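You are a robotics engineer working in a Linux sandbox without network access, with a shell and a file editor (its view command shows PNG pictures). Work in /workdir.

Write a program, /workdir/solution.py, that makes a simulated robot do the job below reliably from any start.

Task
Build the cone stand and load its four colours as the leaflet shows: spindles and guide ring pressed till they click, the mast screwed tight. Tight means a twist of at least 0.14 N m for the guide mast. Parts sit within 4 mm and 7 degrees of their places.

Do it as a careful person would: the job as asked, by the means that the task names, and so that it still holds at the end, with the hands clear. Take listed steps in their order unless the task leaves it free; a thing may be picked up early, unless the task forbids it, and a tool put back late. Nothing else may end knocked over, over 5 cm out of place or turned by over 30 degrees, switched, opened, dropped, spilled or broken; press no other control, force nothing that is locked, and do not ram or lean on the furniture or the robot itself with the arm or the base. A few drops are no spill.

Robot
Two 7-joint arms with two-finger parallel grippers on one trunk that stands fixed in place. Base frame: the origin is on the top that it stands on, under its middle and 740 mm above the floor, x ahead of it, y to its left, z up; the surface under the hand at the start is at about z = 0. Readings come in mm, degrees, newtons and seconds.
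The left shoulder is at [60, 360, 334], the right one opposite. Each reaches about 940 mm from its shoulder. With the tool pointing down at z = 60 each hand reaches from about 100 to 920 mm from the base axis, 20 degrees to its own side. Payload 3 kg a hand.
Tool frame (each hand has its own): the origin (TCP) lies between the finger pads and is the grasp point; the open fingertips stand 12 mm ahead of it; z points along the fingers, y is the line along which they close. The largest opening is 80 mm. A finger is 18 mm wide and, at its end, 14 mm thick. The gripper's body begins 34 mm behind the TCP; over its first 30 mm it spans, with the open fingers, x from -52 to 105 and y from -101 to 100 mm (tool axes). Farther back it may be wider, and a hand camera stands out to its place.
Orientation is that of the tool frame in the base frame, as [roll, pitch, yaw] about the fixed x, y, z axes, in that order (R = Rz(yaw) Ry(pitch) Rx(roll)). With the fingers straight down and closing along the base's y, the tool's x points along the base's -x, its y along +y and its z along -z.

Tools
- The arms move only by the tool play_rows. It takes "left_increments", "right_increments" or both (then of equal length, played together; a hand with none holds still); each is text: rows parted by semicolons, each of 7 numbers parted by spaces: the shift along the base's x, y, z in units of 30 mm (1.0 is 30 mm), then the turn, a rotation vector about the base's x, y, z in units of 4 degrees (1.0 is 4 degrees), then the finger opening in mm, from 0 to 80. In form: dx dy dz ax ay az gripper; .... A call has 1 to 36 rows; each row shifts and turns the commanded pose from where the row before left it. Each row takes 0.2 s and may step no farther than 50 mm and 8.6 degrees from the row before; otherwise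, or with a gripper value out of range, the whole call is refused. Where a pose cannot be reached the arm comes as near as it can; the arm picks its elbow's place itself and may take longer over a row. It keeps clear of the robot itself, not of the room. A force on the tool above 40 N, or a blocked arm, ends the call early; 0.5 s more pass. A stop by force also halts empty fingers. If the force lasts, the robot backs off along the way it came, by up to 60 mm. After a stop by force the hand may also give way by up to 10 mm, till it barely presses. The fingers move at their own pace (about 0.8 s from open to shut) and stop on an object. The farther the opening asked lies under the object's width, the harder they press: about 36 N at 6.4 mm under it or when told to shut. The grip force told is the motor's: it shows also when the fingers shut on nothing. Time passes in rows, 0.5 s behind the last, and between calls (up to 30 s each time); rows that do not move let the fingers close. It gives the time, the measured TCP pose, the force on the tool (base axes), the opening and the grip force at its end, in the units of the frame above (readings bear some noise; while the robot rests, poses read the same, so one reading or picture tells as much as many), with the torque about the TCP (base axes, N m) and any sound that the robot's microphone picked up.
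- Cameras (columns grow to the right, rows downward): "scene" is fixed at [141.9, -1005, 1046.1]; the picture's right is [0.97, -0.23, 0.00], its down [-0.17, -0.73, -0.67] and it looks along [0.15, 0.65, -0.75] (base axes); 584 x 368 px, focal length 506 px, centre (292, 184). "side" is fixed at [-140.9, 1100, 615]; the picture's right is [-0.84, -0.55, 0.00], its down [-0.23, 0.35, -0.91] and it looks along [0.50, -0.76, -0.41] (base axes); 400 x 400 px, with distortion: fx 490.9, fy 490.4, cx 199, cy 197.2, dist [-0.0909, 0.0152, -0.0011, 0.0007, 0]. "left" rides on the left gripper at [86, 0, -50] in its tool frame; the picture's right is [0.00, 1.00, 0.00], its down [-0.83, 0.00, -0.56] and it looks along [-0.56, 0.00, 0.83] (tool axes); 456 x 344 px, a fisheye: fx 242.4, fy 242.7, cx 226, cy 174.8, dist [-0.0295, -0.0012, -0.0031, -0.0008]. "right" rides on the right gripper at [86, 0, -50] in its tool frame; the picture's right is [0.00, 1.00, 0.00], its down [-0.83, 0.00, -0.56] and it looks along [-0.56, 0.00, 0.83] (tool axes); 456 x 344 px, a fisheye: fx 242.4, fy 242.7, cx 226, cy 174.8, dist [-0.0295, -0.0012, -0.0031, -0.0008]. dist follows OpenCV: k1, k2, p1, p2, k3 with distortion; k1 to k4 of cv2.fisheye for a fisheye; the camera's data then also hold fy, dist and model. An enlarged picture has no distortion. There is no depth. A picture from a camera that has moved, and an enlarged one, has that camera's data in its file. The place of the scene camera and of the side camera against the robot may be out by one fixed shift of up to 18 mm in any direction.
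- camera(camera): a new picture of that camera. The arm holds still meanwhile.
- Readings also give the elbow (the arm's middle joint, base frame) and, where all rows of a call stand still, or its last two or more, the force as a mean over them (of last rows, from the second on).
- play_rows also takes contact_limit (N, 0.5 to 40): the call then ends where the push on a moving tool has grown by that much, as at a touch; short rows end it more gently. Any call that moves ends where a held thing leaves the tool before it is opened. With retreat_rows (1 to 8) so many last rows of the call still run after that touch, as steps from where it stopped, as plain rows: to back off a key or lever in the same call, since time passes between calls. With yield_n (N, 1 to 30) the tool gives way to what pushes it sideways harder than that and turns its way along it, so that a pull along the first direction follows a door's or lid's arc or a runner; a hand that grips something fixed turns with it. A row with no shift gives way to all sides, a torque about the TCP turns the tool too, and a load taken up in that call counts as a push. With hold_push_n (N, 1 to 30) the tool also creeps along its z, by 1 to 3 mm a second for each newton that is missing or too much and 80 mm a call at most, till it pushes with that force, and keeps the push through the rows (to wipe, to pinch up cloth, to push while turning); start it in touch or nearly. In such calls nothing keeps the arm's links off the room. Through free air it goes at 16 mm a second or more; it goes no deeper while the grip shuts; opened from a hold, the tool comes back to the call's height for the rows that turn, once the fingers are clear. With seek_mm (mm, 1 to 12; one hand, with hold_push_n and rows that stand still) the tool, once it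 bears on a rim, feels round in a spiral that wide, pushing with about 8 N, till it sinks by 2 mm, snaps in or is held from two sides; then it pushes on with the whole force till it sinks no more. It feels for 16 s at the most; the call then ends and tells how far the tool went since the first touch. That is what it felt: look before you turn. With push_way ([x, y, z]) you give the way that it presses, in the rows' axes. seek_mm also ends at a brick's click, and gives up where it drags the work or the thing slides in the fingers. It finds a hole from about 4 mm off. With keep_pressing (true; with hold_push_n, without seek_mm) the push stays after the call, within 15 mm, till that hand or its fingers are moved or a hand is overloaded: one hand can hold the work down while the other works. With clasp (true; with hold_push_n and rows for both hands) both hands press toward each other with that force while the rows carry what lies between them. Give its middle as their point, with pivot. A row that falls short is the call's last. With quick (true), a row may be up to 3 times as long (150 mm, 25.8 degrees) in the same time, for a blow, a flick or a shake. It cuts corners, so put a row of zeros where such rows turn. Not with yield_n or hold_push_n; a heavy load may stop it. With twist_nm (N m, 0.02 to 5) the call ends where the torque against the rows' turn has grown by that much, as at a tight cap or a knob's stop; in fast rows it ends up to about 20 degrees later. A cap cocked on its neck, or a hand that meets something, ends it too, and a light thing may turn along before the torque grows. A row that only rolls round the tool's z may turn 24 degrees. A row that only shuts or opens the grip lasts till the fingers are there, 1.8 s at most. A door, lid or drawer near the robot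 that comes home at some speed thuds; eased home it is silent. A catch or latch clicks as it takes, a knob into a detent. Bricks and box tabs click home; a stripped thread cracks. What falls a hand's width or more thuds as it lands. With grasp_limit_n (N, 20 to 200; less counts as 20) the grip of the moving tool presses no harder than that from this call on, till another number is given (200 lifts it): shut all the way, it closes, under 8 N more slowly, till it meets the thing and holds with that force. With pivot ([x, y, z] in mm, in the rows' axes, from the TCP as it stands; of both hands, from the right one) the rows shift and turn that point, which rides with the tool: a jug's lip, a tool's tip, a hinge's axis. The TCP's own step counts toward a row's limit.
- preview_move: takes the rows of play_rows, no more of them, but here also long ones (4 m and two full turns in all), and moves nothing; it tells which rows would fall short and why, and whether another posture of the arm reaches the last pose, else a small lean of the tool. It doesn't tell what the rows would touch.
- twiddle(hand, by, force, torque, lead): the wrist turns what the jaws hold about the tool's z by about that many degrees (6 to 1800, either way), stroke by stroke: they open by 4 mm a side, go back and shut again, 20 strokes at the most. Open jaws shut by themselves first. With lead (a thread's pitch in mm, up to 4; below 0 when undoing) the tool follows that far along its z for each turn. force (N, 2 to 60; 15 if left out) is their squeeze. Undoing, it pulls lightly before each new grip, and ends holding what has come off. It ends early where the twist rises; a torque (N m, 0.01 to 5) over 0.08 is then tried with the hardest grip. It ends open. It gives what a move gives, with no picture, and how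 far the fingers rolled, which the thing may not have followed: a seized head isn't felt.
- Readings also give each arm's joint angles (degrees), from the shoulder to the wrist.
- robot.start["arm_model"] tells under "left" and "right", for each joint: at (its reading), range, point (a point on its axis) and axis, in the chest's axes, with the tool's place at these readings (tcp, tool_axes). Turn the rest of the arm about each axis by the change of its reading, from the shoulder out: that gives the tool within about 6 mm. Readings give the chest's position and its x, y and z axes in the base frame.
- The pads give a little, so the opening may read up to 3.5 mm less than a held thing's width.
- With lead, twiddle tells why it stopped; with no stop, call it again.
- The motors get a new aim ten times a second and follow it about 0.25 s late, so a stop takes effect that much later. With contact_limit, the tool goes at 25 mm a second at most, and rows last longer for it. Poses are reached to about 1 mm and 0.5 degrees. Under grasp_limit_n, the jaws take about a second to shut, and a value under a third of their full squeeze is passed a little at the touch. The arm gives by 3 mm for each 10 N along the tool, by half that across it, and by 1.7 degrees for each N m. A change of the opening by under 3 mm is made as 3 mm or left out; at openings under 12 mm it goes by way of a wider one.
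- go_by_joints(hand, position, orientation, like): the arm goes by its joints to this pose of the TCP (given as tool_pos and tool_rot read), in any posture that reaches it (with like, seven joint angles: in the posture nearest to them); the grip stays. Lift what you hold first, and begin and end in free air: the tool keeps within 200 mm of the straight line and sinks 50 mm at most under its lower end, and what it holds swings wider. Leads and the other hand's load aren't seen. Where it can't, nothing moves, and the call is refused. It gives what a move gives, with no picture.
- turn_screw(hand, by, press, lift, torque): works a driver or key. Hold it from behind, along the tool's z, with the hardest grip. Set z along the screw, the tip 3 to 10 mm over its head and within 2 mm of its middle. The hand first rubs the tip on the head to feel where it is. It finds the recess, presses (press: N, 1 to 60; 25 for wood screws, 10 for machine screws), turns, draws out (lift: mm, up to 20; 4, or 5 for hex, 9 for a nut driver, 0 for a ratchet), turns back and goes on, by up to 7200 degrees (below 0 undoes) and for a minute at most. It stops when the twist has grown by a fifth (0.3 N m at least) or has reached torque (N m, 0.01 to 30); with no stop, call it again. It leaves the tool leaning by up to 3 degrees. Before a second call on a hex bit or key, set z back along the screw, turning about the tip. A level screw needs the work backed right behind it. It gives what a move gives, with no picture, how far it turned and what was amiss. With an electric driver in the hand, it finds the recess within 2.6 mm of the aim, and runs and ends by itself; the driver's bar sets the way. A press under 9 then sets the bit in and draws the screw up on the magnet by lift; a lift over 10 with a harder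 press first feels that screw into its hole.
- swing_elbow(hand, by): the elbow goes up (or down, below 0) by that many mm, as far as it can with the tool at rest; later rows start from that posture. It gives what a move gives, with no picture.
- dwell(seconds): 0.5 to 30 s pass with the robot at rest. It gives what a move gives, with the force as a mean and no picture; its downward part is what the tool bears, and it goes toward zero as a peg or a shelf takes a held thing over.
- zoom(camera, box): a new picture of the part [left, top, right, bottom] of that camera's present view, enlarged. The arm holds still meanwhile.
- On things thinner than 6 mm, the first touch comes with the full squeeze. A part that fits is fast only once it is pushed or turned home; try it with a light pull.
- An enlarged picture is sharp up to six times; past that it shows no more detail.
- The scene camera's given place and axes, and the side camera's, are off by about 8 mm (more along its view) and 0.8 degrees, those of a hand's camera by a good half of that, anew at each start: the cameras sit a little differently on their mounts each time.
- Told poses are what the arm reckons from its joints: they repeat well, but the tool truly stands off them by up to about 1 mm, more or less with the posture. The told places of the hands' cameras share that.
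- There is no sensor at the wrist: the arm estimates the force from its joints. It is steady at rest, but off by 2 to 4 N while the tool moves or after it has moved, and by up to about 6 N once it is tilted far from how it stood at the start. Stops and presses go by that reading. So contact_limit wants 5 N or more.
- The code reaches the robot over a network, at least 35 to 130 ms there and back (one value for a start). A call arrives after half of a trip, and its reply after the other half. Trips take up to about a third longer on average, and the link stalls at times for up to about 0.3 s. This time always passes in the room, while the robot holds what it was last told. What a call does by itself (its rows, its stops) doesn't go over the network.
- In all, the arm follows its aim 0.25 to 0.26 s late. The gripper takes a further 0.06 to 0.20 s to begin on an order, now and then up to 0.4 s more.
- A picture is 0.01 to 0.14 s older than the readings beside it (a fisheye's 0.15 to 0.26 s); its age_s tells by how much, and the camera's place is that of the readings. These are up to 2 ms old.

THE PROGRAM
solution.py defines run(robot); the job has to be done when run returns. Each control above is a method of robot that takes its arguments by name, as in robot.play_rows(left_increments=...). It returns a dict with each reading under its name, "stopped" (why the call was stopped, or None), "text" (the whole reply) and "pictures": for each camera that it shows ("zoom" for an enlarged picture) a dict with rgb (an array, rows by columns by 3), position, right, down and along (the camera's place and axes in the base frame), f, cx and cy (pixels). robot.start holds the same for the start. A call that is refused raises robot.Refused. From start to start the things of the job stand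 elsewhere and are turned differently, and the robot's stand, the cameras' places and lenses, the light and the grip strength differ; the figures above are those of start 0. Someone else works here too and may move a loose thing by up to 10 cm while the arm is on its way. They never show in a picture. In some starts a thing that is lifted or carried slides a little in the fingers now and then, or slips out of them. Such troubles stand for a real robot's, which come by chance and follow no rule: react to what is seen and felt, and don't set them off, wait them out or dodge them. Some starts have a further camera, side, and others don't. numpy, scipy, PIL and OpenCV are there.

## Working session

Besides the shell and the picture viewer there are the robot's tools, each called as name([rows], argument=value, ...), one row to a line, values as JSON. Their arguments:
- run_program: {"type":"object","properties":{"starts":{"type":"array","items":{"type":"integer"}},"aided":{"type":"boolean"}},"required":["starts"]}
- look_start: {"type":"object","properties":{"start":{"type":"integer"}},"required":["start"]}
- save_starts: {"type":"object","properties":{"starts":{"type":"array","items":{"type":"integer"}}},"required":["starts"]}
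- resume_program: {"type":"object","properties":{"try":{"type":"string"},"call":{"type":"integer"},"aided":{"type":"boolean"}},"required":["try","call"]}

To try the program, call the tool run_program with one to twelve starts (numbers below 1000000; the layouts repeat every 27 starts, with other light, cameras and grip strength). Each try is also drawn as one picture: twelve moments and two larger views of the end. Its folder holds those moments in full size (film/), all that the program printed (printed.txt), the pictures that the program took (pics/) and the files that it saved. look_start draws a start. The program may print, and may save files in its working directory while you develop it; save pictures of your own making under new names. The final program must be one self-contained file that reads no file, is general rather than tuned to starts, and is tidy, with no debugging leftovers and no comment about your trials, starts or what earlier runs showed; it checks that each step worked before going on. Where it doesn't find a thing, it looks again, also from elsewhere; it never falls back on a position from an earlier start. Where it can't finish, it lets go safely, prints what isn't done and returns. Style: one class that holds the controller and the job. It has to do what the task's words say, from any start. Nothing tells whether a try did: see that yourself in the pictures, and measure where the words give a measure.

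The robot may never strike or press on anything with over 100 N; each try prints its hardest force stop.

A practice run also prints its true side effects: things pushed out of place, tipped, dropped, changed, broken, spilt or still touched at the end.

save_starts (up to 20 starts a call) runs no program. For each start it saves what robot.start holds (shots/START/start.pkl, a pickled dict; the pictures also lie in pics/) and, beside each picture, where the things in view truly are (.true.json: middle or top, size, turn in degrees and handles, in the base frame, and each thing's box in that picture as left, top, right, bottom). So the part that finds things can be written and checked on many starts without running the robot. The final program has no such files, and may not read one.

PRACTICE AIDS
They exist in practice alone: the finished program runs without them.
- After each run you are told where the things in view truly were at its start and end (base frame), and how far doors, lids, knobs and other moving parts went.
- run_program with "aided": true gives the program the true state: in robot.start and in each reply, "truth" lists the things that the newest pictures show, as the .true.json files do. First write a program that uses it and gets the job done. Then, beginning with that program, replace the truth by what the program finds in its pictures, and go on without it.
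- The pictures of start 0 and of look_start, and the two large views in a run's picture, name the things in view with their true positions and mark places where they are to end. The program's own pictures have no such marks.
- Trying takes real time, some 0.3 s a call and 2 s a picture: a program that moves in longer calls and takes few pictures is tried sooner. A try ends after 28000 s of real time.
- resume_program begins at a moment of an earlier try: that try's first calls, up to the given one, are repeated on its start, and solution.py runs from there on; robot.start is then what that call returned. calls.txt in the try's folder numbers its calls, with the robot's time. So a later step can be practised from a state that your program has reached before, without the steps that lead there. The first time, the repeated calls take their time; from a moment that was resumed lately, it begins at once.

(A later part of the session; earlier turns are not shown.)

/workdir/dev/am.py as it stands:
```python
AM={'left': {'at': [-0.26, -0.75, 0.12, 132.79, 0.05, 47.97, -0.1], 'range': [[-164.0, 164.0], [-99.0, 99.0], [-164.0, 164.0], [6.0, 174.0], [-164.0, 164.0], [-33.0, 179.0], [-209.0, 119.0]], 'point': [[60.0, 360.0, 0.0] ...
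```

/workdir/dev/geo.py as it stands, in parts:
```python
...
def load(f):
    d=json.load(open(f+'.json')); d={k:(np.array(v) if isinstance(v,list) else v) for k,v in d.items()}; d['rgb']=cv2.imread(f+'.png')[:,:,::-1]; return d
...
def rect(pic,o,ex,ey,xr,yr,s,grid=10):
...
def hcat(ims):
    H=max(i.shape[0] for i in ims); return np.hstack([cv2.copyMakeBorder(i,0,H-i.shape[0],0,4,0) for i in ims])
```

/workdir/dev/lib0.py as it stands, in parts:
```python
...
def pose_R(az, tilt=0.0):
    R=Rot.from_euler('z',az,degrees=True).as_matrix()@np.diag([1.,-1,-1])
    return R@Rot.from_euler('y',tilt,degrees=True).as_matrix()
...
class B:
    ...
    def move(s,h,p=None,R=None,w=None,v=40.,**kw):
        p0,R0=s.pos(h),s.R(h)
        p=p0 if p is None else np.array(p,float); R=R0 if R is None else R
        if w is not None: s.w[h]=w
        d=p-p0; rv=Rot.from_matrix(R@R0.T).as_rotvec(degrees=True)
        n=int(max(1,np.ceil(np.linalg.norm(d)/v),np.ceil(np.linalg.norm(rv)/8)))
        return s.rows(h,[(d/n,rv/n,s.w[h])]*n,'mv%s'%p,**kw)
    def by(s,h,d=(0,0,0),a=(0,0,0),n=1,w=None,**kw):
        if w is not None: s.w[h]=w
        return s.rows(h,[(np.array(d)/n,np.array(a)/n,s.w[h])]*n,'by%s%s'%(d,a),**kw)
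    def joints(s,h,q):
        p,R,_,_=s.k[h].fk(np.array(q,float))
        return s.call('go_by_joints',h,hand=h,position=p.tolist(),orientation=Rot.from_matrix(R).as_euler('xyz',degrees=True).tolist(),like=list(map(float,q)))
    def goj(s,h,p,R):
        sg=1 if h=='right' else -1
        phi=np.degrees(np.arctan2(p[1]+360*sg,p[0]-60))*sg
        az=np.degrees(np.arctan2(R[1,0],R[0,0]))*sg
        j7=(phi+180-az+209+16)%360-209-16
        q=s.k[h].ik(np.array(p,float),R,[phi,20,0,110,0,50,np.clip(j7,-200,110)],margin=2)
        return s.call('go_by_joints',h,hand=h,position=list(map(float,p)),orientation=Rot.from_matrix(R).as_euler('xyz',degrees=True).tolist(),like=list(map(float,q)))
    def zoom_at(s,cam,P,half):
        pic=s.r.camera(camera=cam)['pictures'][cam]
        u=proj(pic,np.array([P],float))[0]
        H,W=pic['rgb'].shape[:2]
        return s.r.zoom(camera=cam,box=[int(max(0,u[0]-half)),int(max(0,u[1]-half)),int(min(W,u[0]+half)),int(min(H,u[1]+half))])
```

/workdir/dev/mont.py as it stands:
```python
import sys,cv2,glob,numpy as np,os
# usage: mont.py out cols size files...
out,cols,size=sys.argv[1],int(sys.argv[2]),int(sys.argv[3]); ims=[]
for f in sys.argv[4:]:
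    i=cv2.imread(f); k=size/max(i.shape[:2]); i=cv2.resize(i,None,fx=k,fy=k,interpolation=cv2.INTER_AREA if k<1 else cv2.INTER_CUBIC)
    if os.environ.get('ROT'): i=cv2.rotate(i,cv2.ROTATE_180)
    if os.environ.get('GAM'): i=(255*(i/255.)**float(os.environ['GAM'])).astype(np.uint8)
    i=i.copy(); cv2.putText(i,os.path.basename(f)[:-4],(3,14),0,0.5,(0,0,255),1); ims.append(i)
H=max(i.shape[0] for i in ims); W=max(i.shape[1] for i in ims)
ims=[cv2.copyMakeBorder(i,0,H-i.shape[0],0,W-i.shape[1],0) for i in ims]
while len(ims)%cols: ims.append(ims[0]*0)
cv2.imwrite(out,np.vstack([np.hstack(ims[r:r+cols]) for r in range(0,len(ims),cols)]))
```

resume_program(try="009_start0", call=135, aided=true)

```text
start 0: the program ran to its end; ended at 415 s after 74 calls; force stops 0; side effects: none; picture: runs/012_start0/film.png
truly, at the start (base frame, mm): cone stand base middle [363.0, 11.0, 8.0], turned -85.0 degrees; felt pad middle [164.0, 253.0, 5.0], turned -68.0 degrees; red embroidery cone middle [445.0, -143.0, 50.0], turned -72.0 degrees; felt pad middle [298.0, 392.0, 5.0], turned -55.0 degrees; yellow embroidery cone middle [241.0, -270.0, 50.0], turned -78.0 degrees; felt pad middle [371.0, 291.0, 5.0], turned -83.0 degrees; green embroidery cone middle [464.0, -266.0, 50.0], turned -76.0 degrees; felt pad middle [487.0, 374.0, 5.0], turned -116.0 degrees; blue embroidery cone middle [329.0, -158.0, 50.0], turned -102.0 degrees; cone spindle middle [259.0, 206.0, 52.0], turned -98.0 degrees; cone spindle middle [309.0, 199.0, 52.0], turned -98.0 degrees; cone spindle middle [358.0, 192.0, 52.0], turned -98.0 degrees; cone spindle middle [408.0, 185.0, 52.0], turned -98.0 degrees; guide mast middle [457.0, 178.0, 95.0], turned -98.0 degrees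; guide ring middle [270.0, -436.0, 13.0], turned -107.0 degrees; cone stand leaflet middle [636.0, -91.0, 133.0], turned -96.0 degrees
truly, at the end (base frame, mm): cone stand base middle [363.0, 11.0, 8.0], turned -85.0 degrees; felt pad middle [318.0, -44.0, 20.0], turned 169.0 degrees; red embroidery cone middle [409.0, 65.0, 74.0], turned -72.0 degrees; felt pad middle [308.0, 56.0, 20.0], turned -122.0 degrees; yellow embroidery cone middle [241.0, -270.0, 50.0], turned -78.0 degrees; felt pad middle [409.0, 65.0, 20.0], turned -63.0 degrees; green embroidery cone middle [311.0, 55.0, 74.0], turned -75.0 degrees; felt pad middle [418.0, -35.0, 20.0], turned -69.0 degrees; blue embroidery cone middle [411.0, -182.0, 50.0], turned -105.0 degrees; cone spindle middle [318.0, -43.0, 47.0], turned -97.0 degrees; cone spindle middle [418.0, -34.0, 47.0], turned -97.0 degrees; guide mast middle [363.0, 11.0, 90.0], turned -95.0 degrees; guide ring middle [270.0, -436.0, 13.0], turned -107.0 degrees; spindle block middle [358.0, 192.0, 10.0], turned -98.0 degrees; cone stand leaflet middle [636.0, -91.0, 133.0], turned -96.0 degrees
mv[164.  253.   15.9] r t 309.6 [164.5 253.   16. ] [179.9, 15.5, -60.0] F [-1.1, 3.7, -0.3] T [-0.23, -0.22, 0.37] w 75.9 0.1 J [ 73  41   8 116  23  14 -63] 
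by(0, 0, 0)(0, 0, 0) r t 310.7 [164.4 252.9  16.1] [179.9, 15.5, -60.5] F [-1.6, 3.6, 1.0] T [-0.27, -0.23, 0.37] w 51.4 2.3 J [ 74  41   8 116  23  13 -63] 
mv[317.5 -40.7  52. ] r t 321.2 [317.4 -40.6  83.6] [-179.9, 15.0, -175.2] F [-0.7, 0.7, -1.2] T [-0.08, -0.02, 0.2] w 51.4 1.9 J [ 46  10   0 154 -62  11 101] stopped in row 5 (right hand): the held thing left the tool; the commanded pose is now the measured one
mv[298.  392.   15.9] r t 334.1 [297.3 391.9  15.3] [179.7, -14.9, 72.1] F [-1.2, 1.7, -1.0] T [-0.05, 0.09, 0.24] w 75.7 0.0 J [  72   63    1   72   -2   30 -178] 
by(0, 0, 0)(0, 0, 0) r t 335.2 [297.4 391.8  15.3] [179.6, -14.9, 72.1] F [-1.1, 1.7, -0.6] T [-0.04, 0.08, 0.25] w 51.2 2.3 J [  72   63    0   72   -2   30 -178] 
mv[306.8  55.5  52. ] r t 346.0 [306.6  55.1  54. ] [179.9, -15.3, 5.1] F [-0.5, 2.8, 2.9] T [-0.19, -0.12, 0.15] w 51.1 2.0 J [ 66  22  -9 141 -47  12 -82] 
[([318.0, -44.0, 20.0], 169.0, 0), ([308.0, 56.0, 20.0], -122.0, 0), ([409.0, 65.0, 20.0], -63.0, 0), ([418.0, -35.0, 20.0], -69.0, 0)]
mv[408.5  65.2 100. ] r t 368.5 [408.1  64.6 102.4] [-179.9, 0.0, -175.0] F [-3.5, 2.6, 3.4] T [-0.33, -0.24, 0.18] w 41.2 36.0 J [ 39  22  11 127  -8  31  51] 
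mv[310.8  56.5  92. ] r t 392.7 [310.8  55.6  95. ] [-179.9, 0.2, -175.0] F [-1.2, 2.0, -1.8] T [-0.03, -0.04, 0.08] w 43.4 36.2 J [ 32  17  25 140 -17  26  66] stopped in row 12 (right hand): the force on the tool changed by as much as was asked; the commanded pose now lies on the row's line, as far along as the tool got
mv[317.5 -39.7 116. ] r t 411.4 [318.1 -39.7 115.3] [179.9, 0.1, -175.0] F [-1.3, 3.4, -1.8] T [-0.24, -0.12, 0.15] w 0.0 27.5 J [ 38   3  13 154  -2  22  48] 
[([409.0, 65.0, 74.0], -72.0, 0), ([241.0, -270.0, 50.0], -78.0, 0), ([311.0, 55.0, 74.0], -75.0, 0), ([411.0, -182.0, 50.0], -105.0, 0)]
```

```bash
cd /workdir; P=runs/012_start0/pics; GAM=0.8 python3 dev/mont.py dev/a.png 5 330 $(ls $P/*zoom.png | tail -9) $(ls $P/*right.png | tail -2 | head -1)
```

```text
(no output)
```

View /workdir/dev/a.png

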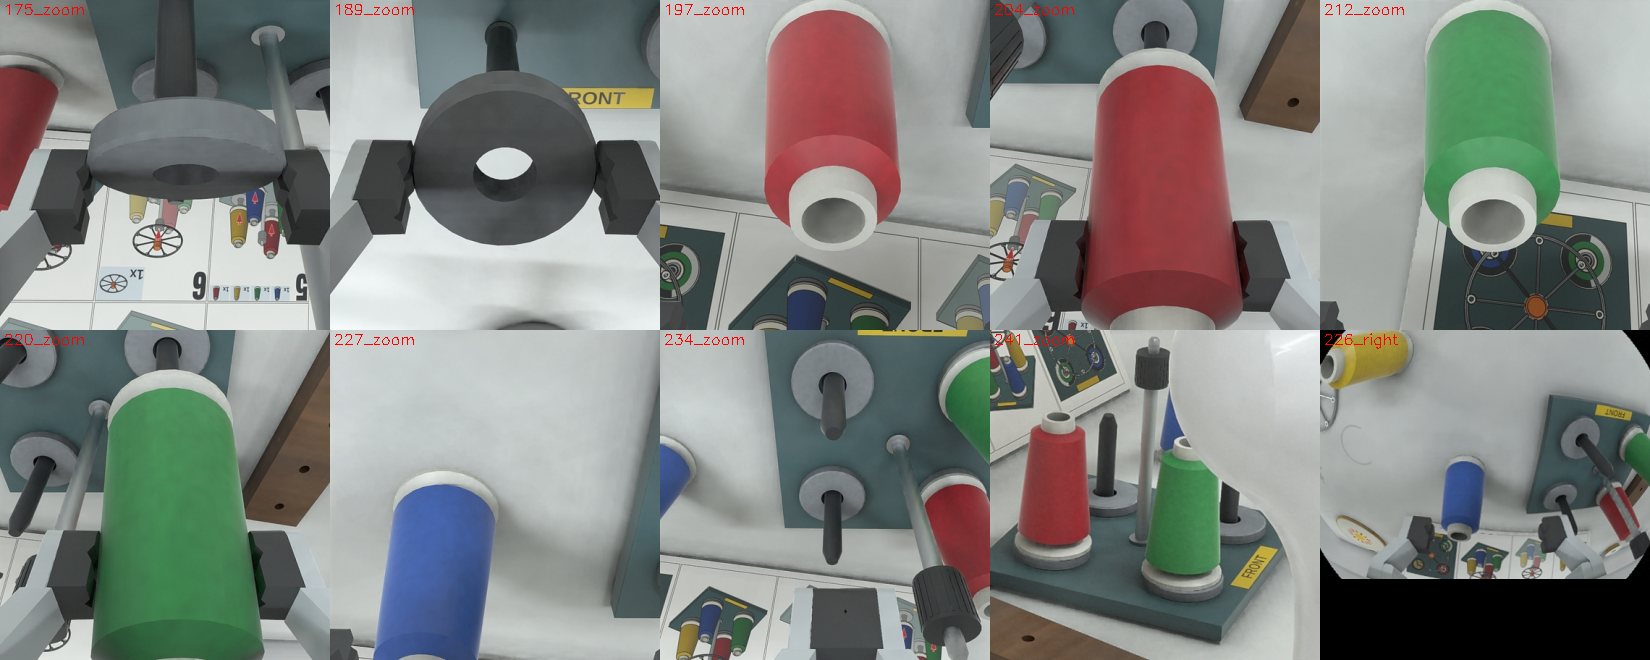

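```bash
cd /workdir; tail -1 runs/012_start0/calls.txt; cat dev/lib0.py dev/am.py > solution.py; cat >> solution.py <<'E'
import io,contextlib
def tr(b,n):
    r=b.r.camera(camera='scene')
    return [(t['centre'],t['yaw'],t['tilt']) for t in r['truth'] if any(k in t['name'] for k in n)]
def quiet(): return contextlib.redirect_stdout(io.StringIO())
def run(robot):
    R='right'; L='left'
    r=robot.dwell(seconds=0.5); robot.start.update(r); robot.start['arm_model']=AM
    b=B(robot); b.w[R]=80; b.w[L]=44
    with quiet():
        b.goj(R,[500,-480,250],pose_R(0))
        b.move(R,[450,-436,25],pose_R(0,-5))
        b.zoom_at(R,[270,-436,13],45)
        b.move(R,[450,-390,55],pose_R(-60,-5))
        b.zoom_at(R,[411,-182,50],60)
        b.move(R,[450,-440,300],pose_R(-20,0))
        b.joints(R,[-20,-10,-60,110,0,70,0])
    S=(270,-436); az=-75; t=20
    b.goj(L,[S[0]+20,S[1]+60,220],pose_R(az,t))
    b.move(L,[*S,70],pose_R(az,t))
    b.move(L,[*S,24],pose_R(az,t),v=10)
    b.by(L,w=0)
    with quiet():
        b.move(L,[*S,70],pose_R(az,t),v=20)
        b.move(L,[S[0]+40,S[1]+80,260],pose_R(az,t),v=25)
        b.move(L,[363,11,260],pose_R(az+22,t),v=25)
        b.move(L,[365,11,225],pose_R(az+22,t),v=15)
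        b.zoom_at(L,[363,11,200],110)
        b.move(L,[365,11,204],pose_R(az+22,t),v=10)
        b.zoom_at('side',[363,11,180],40)
    b.by(L,hold_push_n=25,seek_mm=4,n=5,push_way=[0,0,-1])
    with quiet():
        b.by(L,w=44); b.by(L,(0,0,60),n=3)
        b.zoom_at('side',[363,11,180],40)
    print(tr(b,['ring','mast']))
E
```

```text
209 415.4 s zoom
```

resume_program(try="012_start0", call=209, aided=true)

```text
start 0: the program crashed; ended at 428 s after 11 calls; force stops 1, the hardest at 40 N; side effects: none; picture: runs/013_start0/film.png
truly, at the start (base frame, mm): cone stand base middle [363.0, 11.0, 8.0], turned -85.0 degrees; felt pad middle [164.0, 253.0, 5.0], turned -68.0 degrees; red embroidery cone middle [445.0, -143.0, 50.0], turned -72.0 degrees; felt pad middle [298.0, 392.0, 5.0], turned -55.0 degrees; yellow embroidery cone middle [241.0, -270.0, 50.0], turned -78.0 degrees; felt pad middle [371.0, 291.0, 5.0], turned -83.0 degrees; green embroidery cone middle [464.0, -266.0, 50.0], turned -76.0 degrees; felt pad middle [487.0, 374.0, 5.0], turned -116.0 degrees; blue embroidery cone middle [329.0, -158.0, 50.0], turned -102.0 degrees; cone spindle middle [259.0, 206.0, 52.0], turned -98.0 degrees; cone spindle middle [309.0, 199.0, 52.0], turned -98.0 degrees; cone spindle middle [358.0, 192.0, 52.0], turned -98.0 degrees; cone spindle middle [408.0, 185.0, 52.0], turned -98.0 degrees; guide mast middle [457.0, 178.0, 95.0], turned -98.0 degrees; guide ring middle [270.0, -436.0, 13.0], turned -107.0 degrees; cone stand leaflet middle [636.0, -91.0, 133.0], turned -96.0 degrees
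truly, at the end (base frame, mm): cone stand base middle [363.0, 11.0, 8.0], turned -85.0 degrees; felt pad middle [318.0, -44.0, 20.0], turned 169.0 degrees; red embroidery cone middle [446.0, -144.0, 50.0], turned -70.0 degrees; felt pad middle [308.0, 56.0, 20.0], turned -122.0 degrees; felt pad middle [409.0, 65.0, 20.0], turned -63.0 degrees; green embroidery cone middle [311.0, 56.0, 74.0], turned -75.0 degrees; felt pad middle [418.0, -35.0, 20.0], turned -69.0 degrees; blue embroidery cone middle [318.0, -42.0, 74.0], turned -102.0 degrees; cone spindle middle [309.0, 56.0, 47.0], turned -97.0 degrees; cone spindle middle [318.0, -43.0, 47.0], turned -97.0 degrees; cone spindle middle [418.0, -34.0, 47.0], turned -97.0 degrees; cone spindle middle [409.0, 65.0, 47.0], turned -95.0 degrees; guide mast middle [363.0, 11.0, 90.0], turned -95.0 degrees
Traceback (most recent call last):
  File "solution.py", line 102, in run
    b.goj(L,[S[0]+20,S[1]+60,220],pose_R(az,t))
    ~~~~~^^^^^^^^^^^^^^^^^^^^^^^^^^^^^^^^^^^^^^
  File "solution.py", line 77, in goj
    return s.call('go_by_joints',h,hand=h,position=list(map(float,p)),orientation=Rot.from_matrix(R).as_euler('xyz',degrees=True).tolist(),like=list(map(float,q)))
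           ~~~~~~^^^^^^^^^^^^^^^^^^^^^^^^^^^^^^^^^^^^^^^^^^^^^^^^^^^^^^^^^^^^^^^^^^^^^^^^^^^^^^^^^^^^^^^^^^^^^^^^^^^^^^^^^^^^^^^^^^^^^^^^^^^^^^^^^^^^^^^^^^^^^^^^^^
  File "solution.py", line 49, in call
    r=getattr(s.r,name)(**kw)
Refused: it found no way there; nothing moved
```

```bash
cd /workdir; P=runs/013_start0/pics; ls $P | tail; tail -14 runs/013_start0/calls.txt; GAM=0.8 python3 dev/mont.py dev/a.png 4 400 $(ls $P/*zoom.png | tail -2) runs/013_start0/film/0[0468]* runs/013_start0/film/1[01]*
```

```text
242_zoom.json
242_zoom.png
247_right.json
247_right.png
248_zoom.json
248_zoom.png
250_right.json
250_right.png
251_zoom.json
251_zoom.png
206 408.8 s play_rows
207 408.8 s camera
208 408.9 s camera
209 409.0 s zoom
210 410.1 s dwell
211 416.4 s go_by_joints
212 418.2 s play_rows
213 418.3 s camera
214 418.3 s zoom
215 420.5 s play_rows
216 420.6 s camera
217 420.7 s zoom
218 422.8 s play_rows
219 427.5 s go_by_joints
```

View /workdir/dev/a.png

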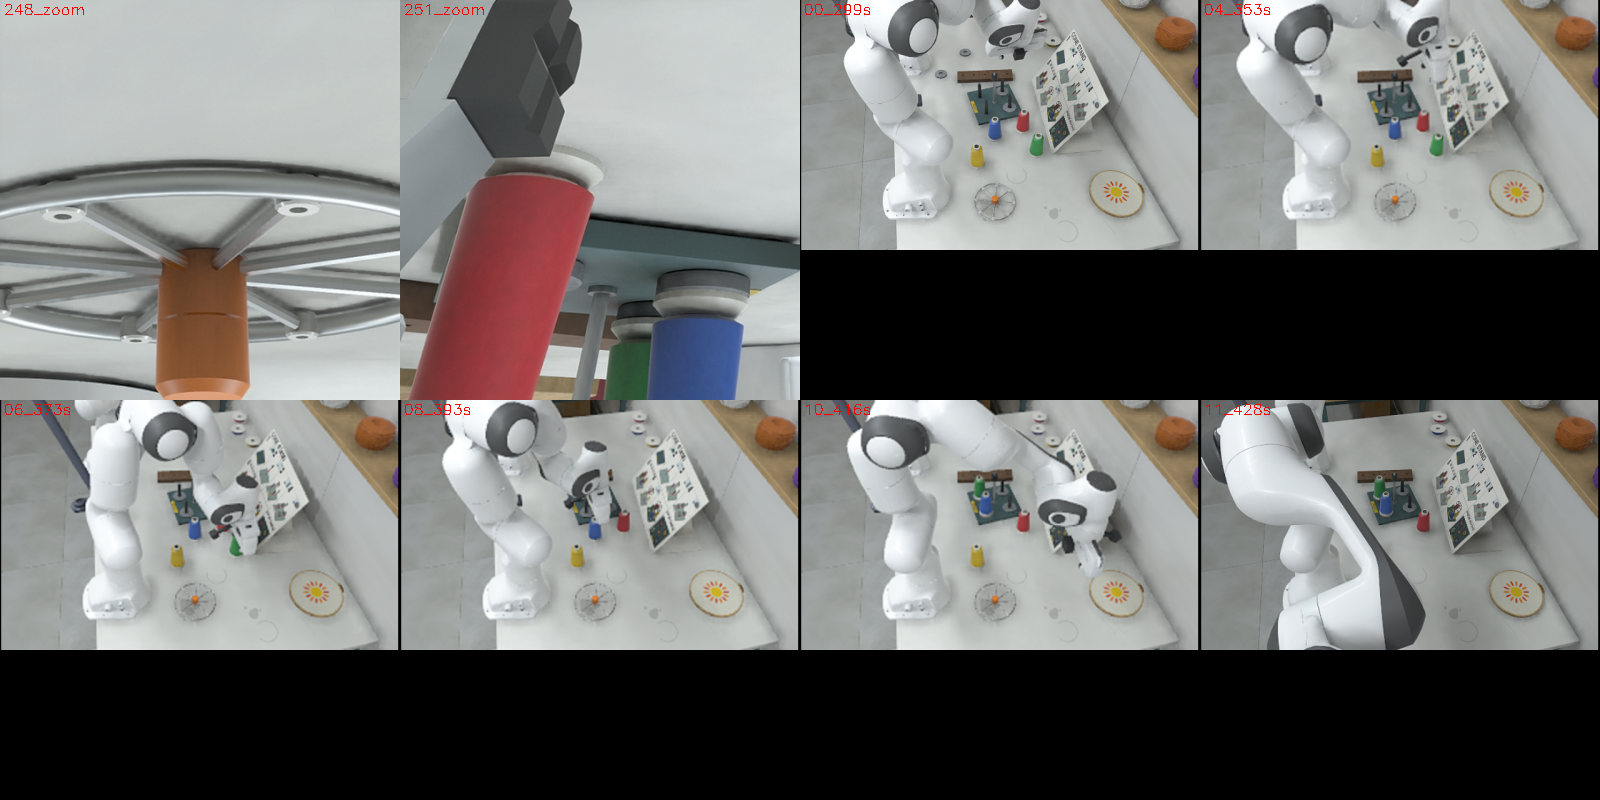

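```bash
cd /workdir; cat > dev/tr.py <<'E'
import json,glob
def truth(s):
    T={}
    for f in glob.glob(f'/workdir/shots/{s%27}/pics/*.true.json')+glob.glob(f'/workdir/shots/{s%27+27}/pics/*.true.json'):
        for t in json.load(open(f))['things']:
            if not any(k[0]==t['name'] and abs(k[1][0]-t['centre'][0])<3 and abs(k[1][1]-t['centre'][1])<3 for k in T): T[(t['name'],tuple(t['centre']))]=t
    return list(T.values())
E
python3 - <<'E'
import sys; sys.path.insert(0,'/workdir/dev')
from geo import *; from tr import truth
ims=[]
def frame(s):
    l=[t for t in truth(s) if 'leaflet' in t['name']]
    if not l: return None
    l=l[0]; a=np.radians(l['yaw']); ex=np.array([np.cos(a),np.sin(a),0]); b=np.array([-ex[1],ex[0],0])
    o=np.array([*l['centre'][:2],0])-96*b; t=np.radians(28); return o,ex,b*np.sin(t)+np.array([0,0,np.cos(t)])
for s in range(40):
    f=frame(s)
    if f is None: continue
    im=rect(load(f'shots/{s}/pics/000_right'),*f,(-10,220),(0,150),0.9,0); cv2.putText(im,str(s),(0,14),0,.5,(0,0,255)); ims.append(im)
while len(ims)%8: ims.append(ims[0]*0)
cv2.imwrite('dev/a.png',np.vstack([np.hstack(ims[i:i+8]) for i in range(0,len(ims),8)]))
f=frame(0)
cv2.imwrite('dev/b.png',hcat([rect(load('runs/003_start0/pics/005_zoom'),*f,(-230,230),(-20,320),1.5,50),rect(load('runs/003_start0/pics/008_zoom'),*f,(90,220),(0,130),4,10)]))
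E
```

```text
(no output)
```

View /workdir/dev/a.png

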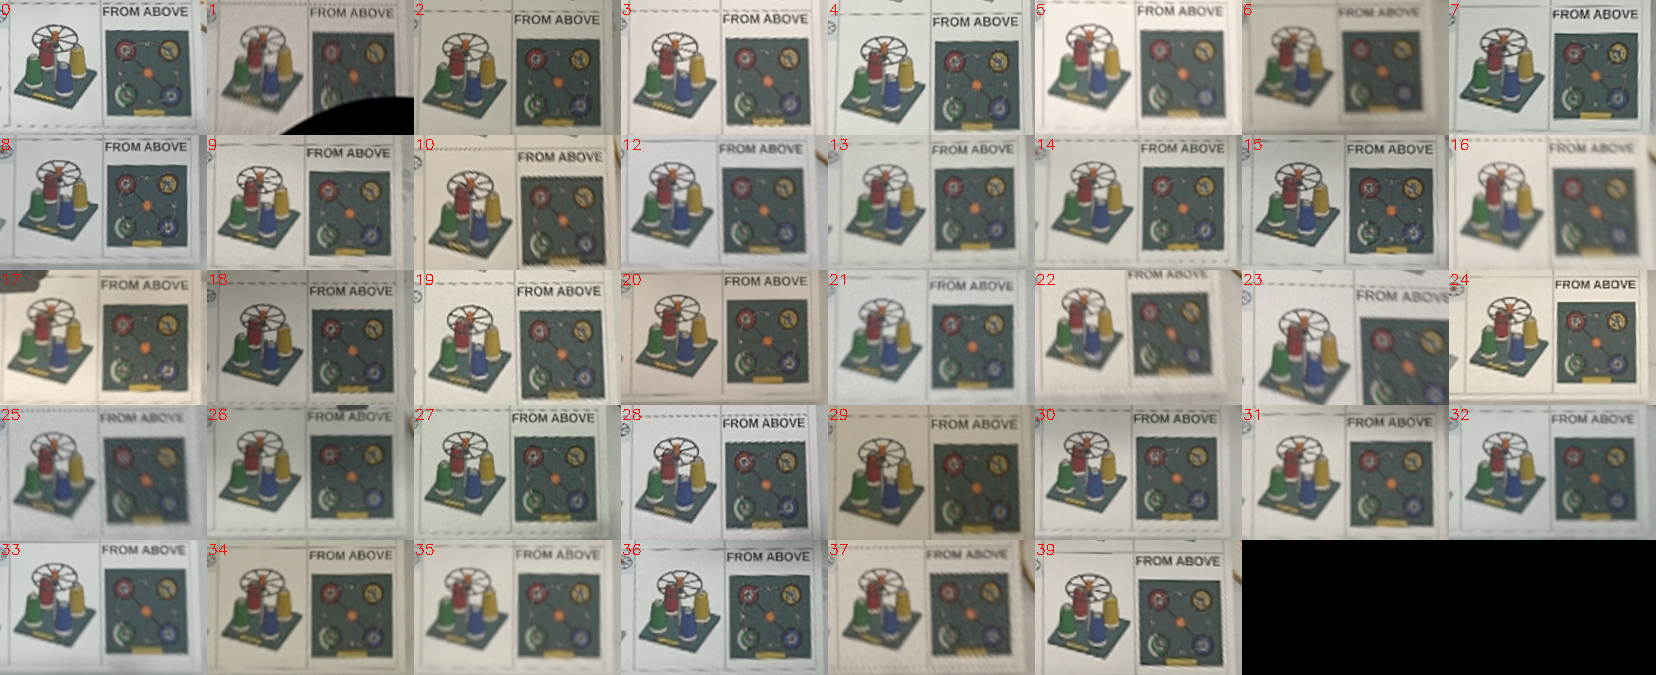

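View /workdir/dev/b.png

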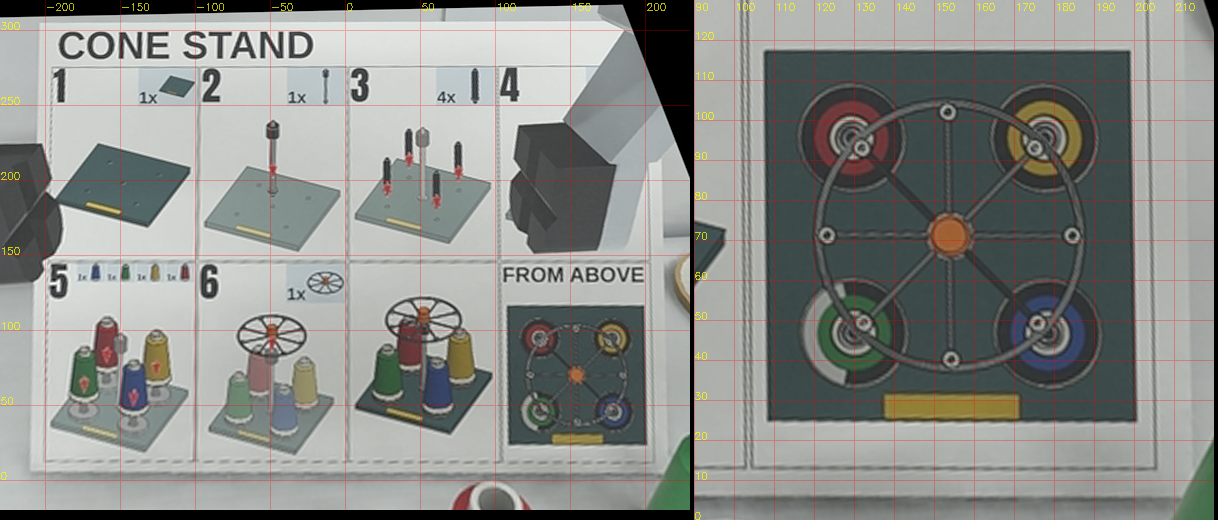

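```bash
cd /workdir; python3 - <<'E'
import sys; sys.path.insert(0,'/workdir/dev')
from geo import *
def side(f,c,xr,yr,s,g=5):
    p=load(f); v=np.array([*c,0.])-p['position']; v[2]=0; v/=np.linalg.norm(v); print(p['position'])
    return rect(p,[*c,0],[v[1],-v[0],0],[0,0,1],xr,yr,s,g)
a=side('runs/013_start0/pics/248_zoom',(270,-436),(-25,25),(-15,35),8)
b=side('runs/013_start0/pics/251_zoom',(446,-144),(-40,40),(-15,110),5,10)
import glob
c=side(sorted(glob.glob('runs/012_start0/pics/*zoom.png'))[-1][:-4],(409,65),(-50,30),(0,135),5,10)
d=rect(load('runs/004_start0/pics/006_zoom'),[270,-436,6],[1,0,0],[0,1,0],(-85,85),(-85,85),3,10)
cv2.imwrite('dev/a.png',hcat([a,b,c,d]))
E
```

```text
[ 541.  -435.6   67.4]
[ 495.9 -467.6   97.8]
[-140.9 1100.   615. ]
```

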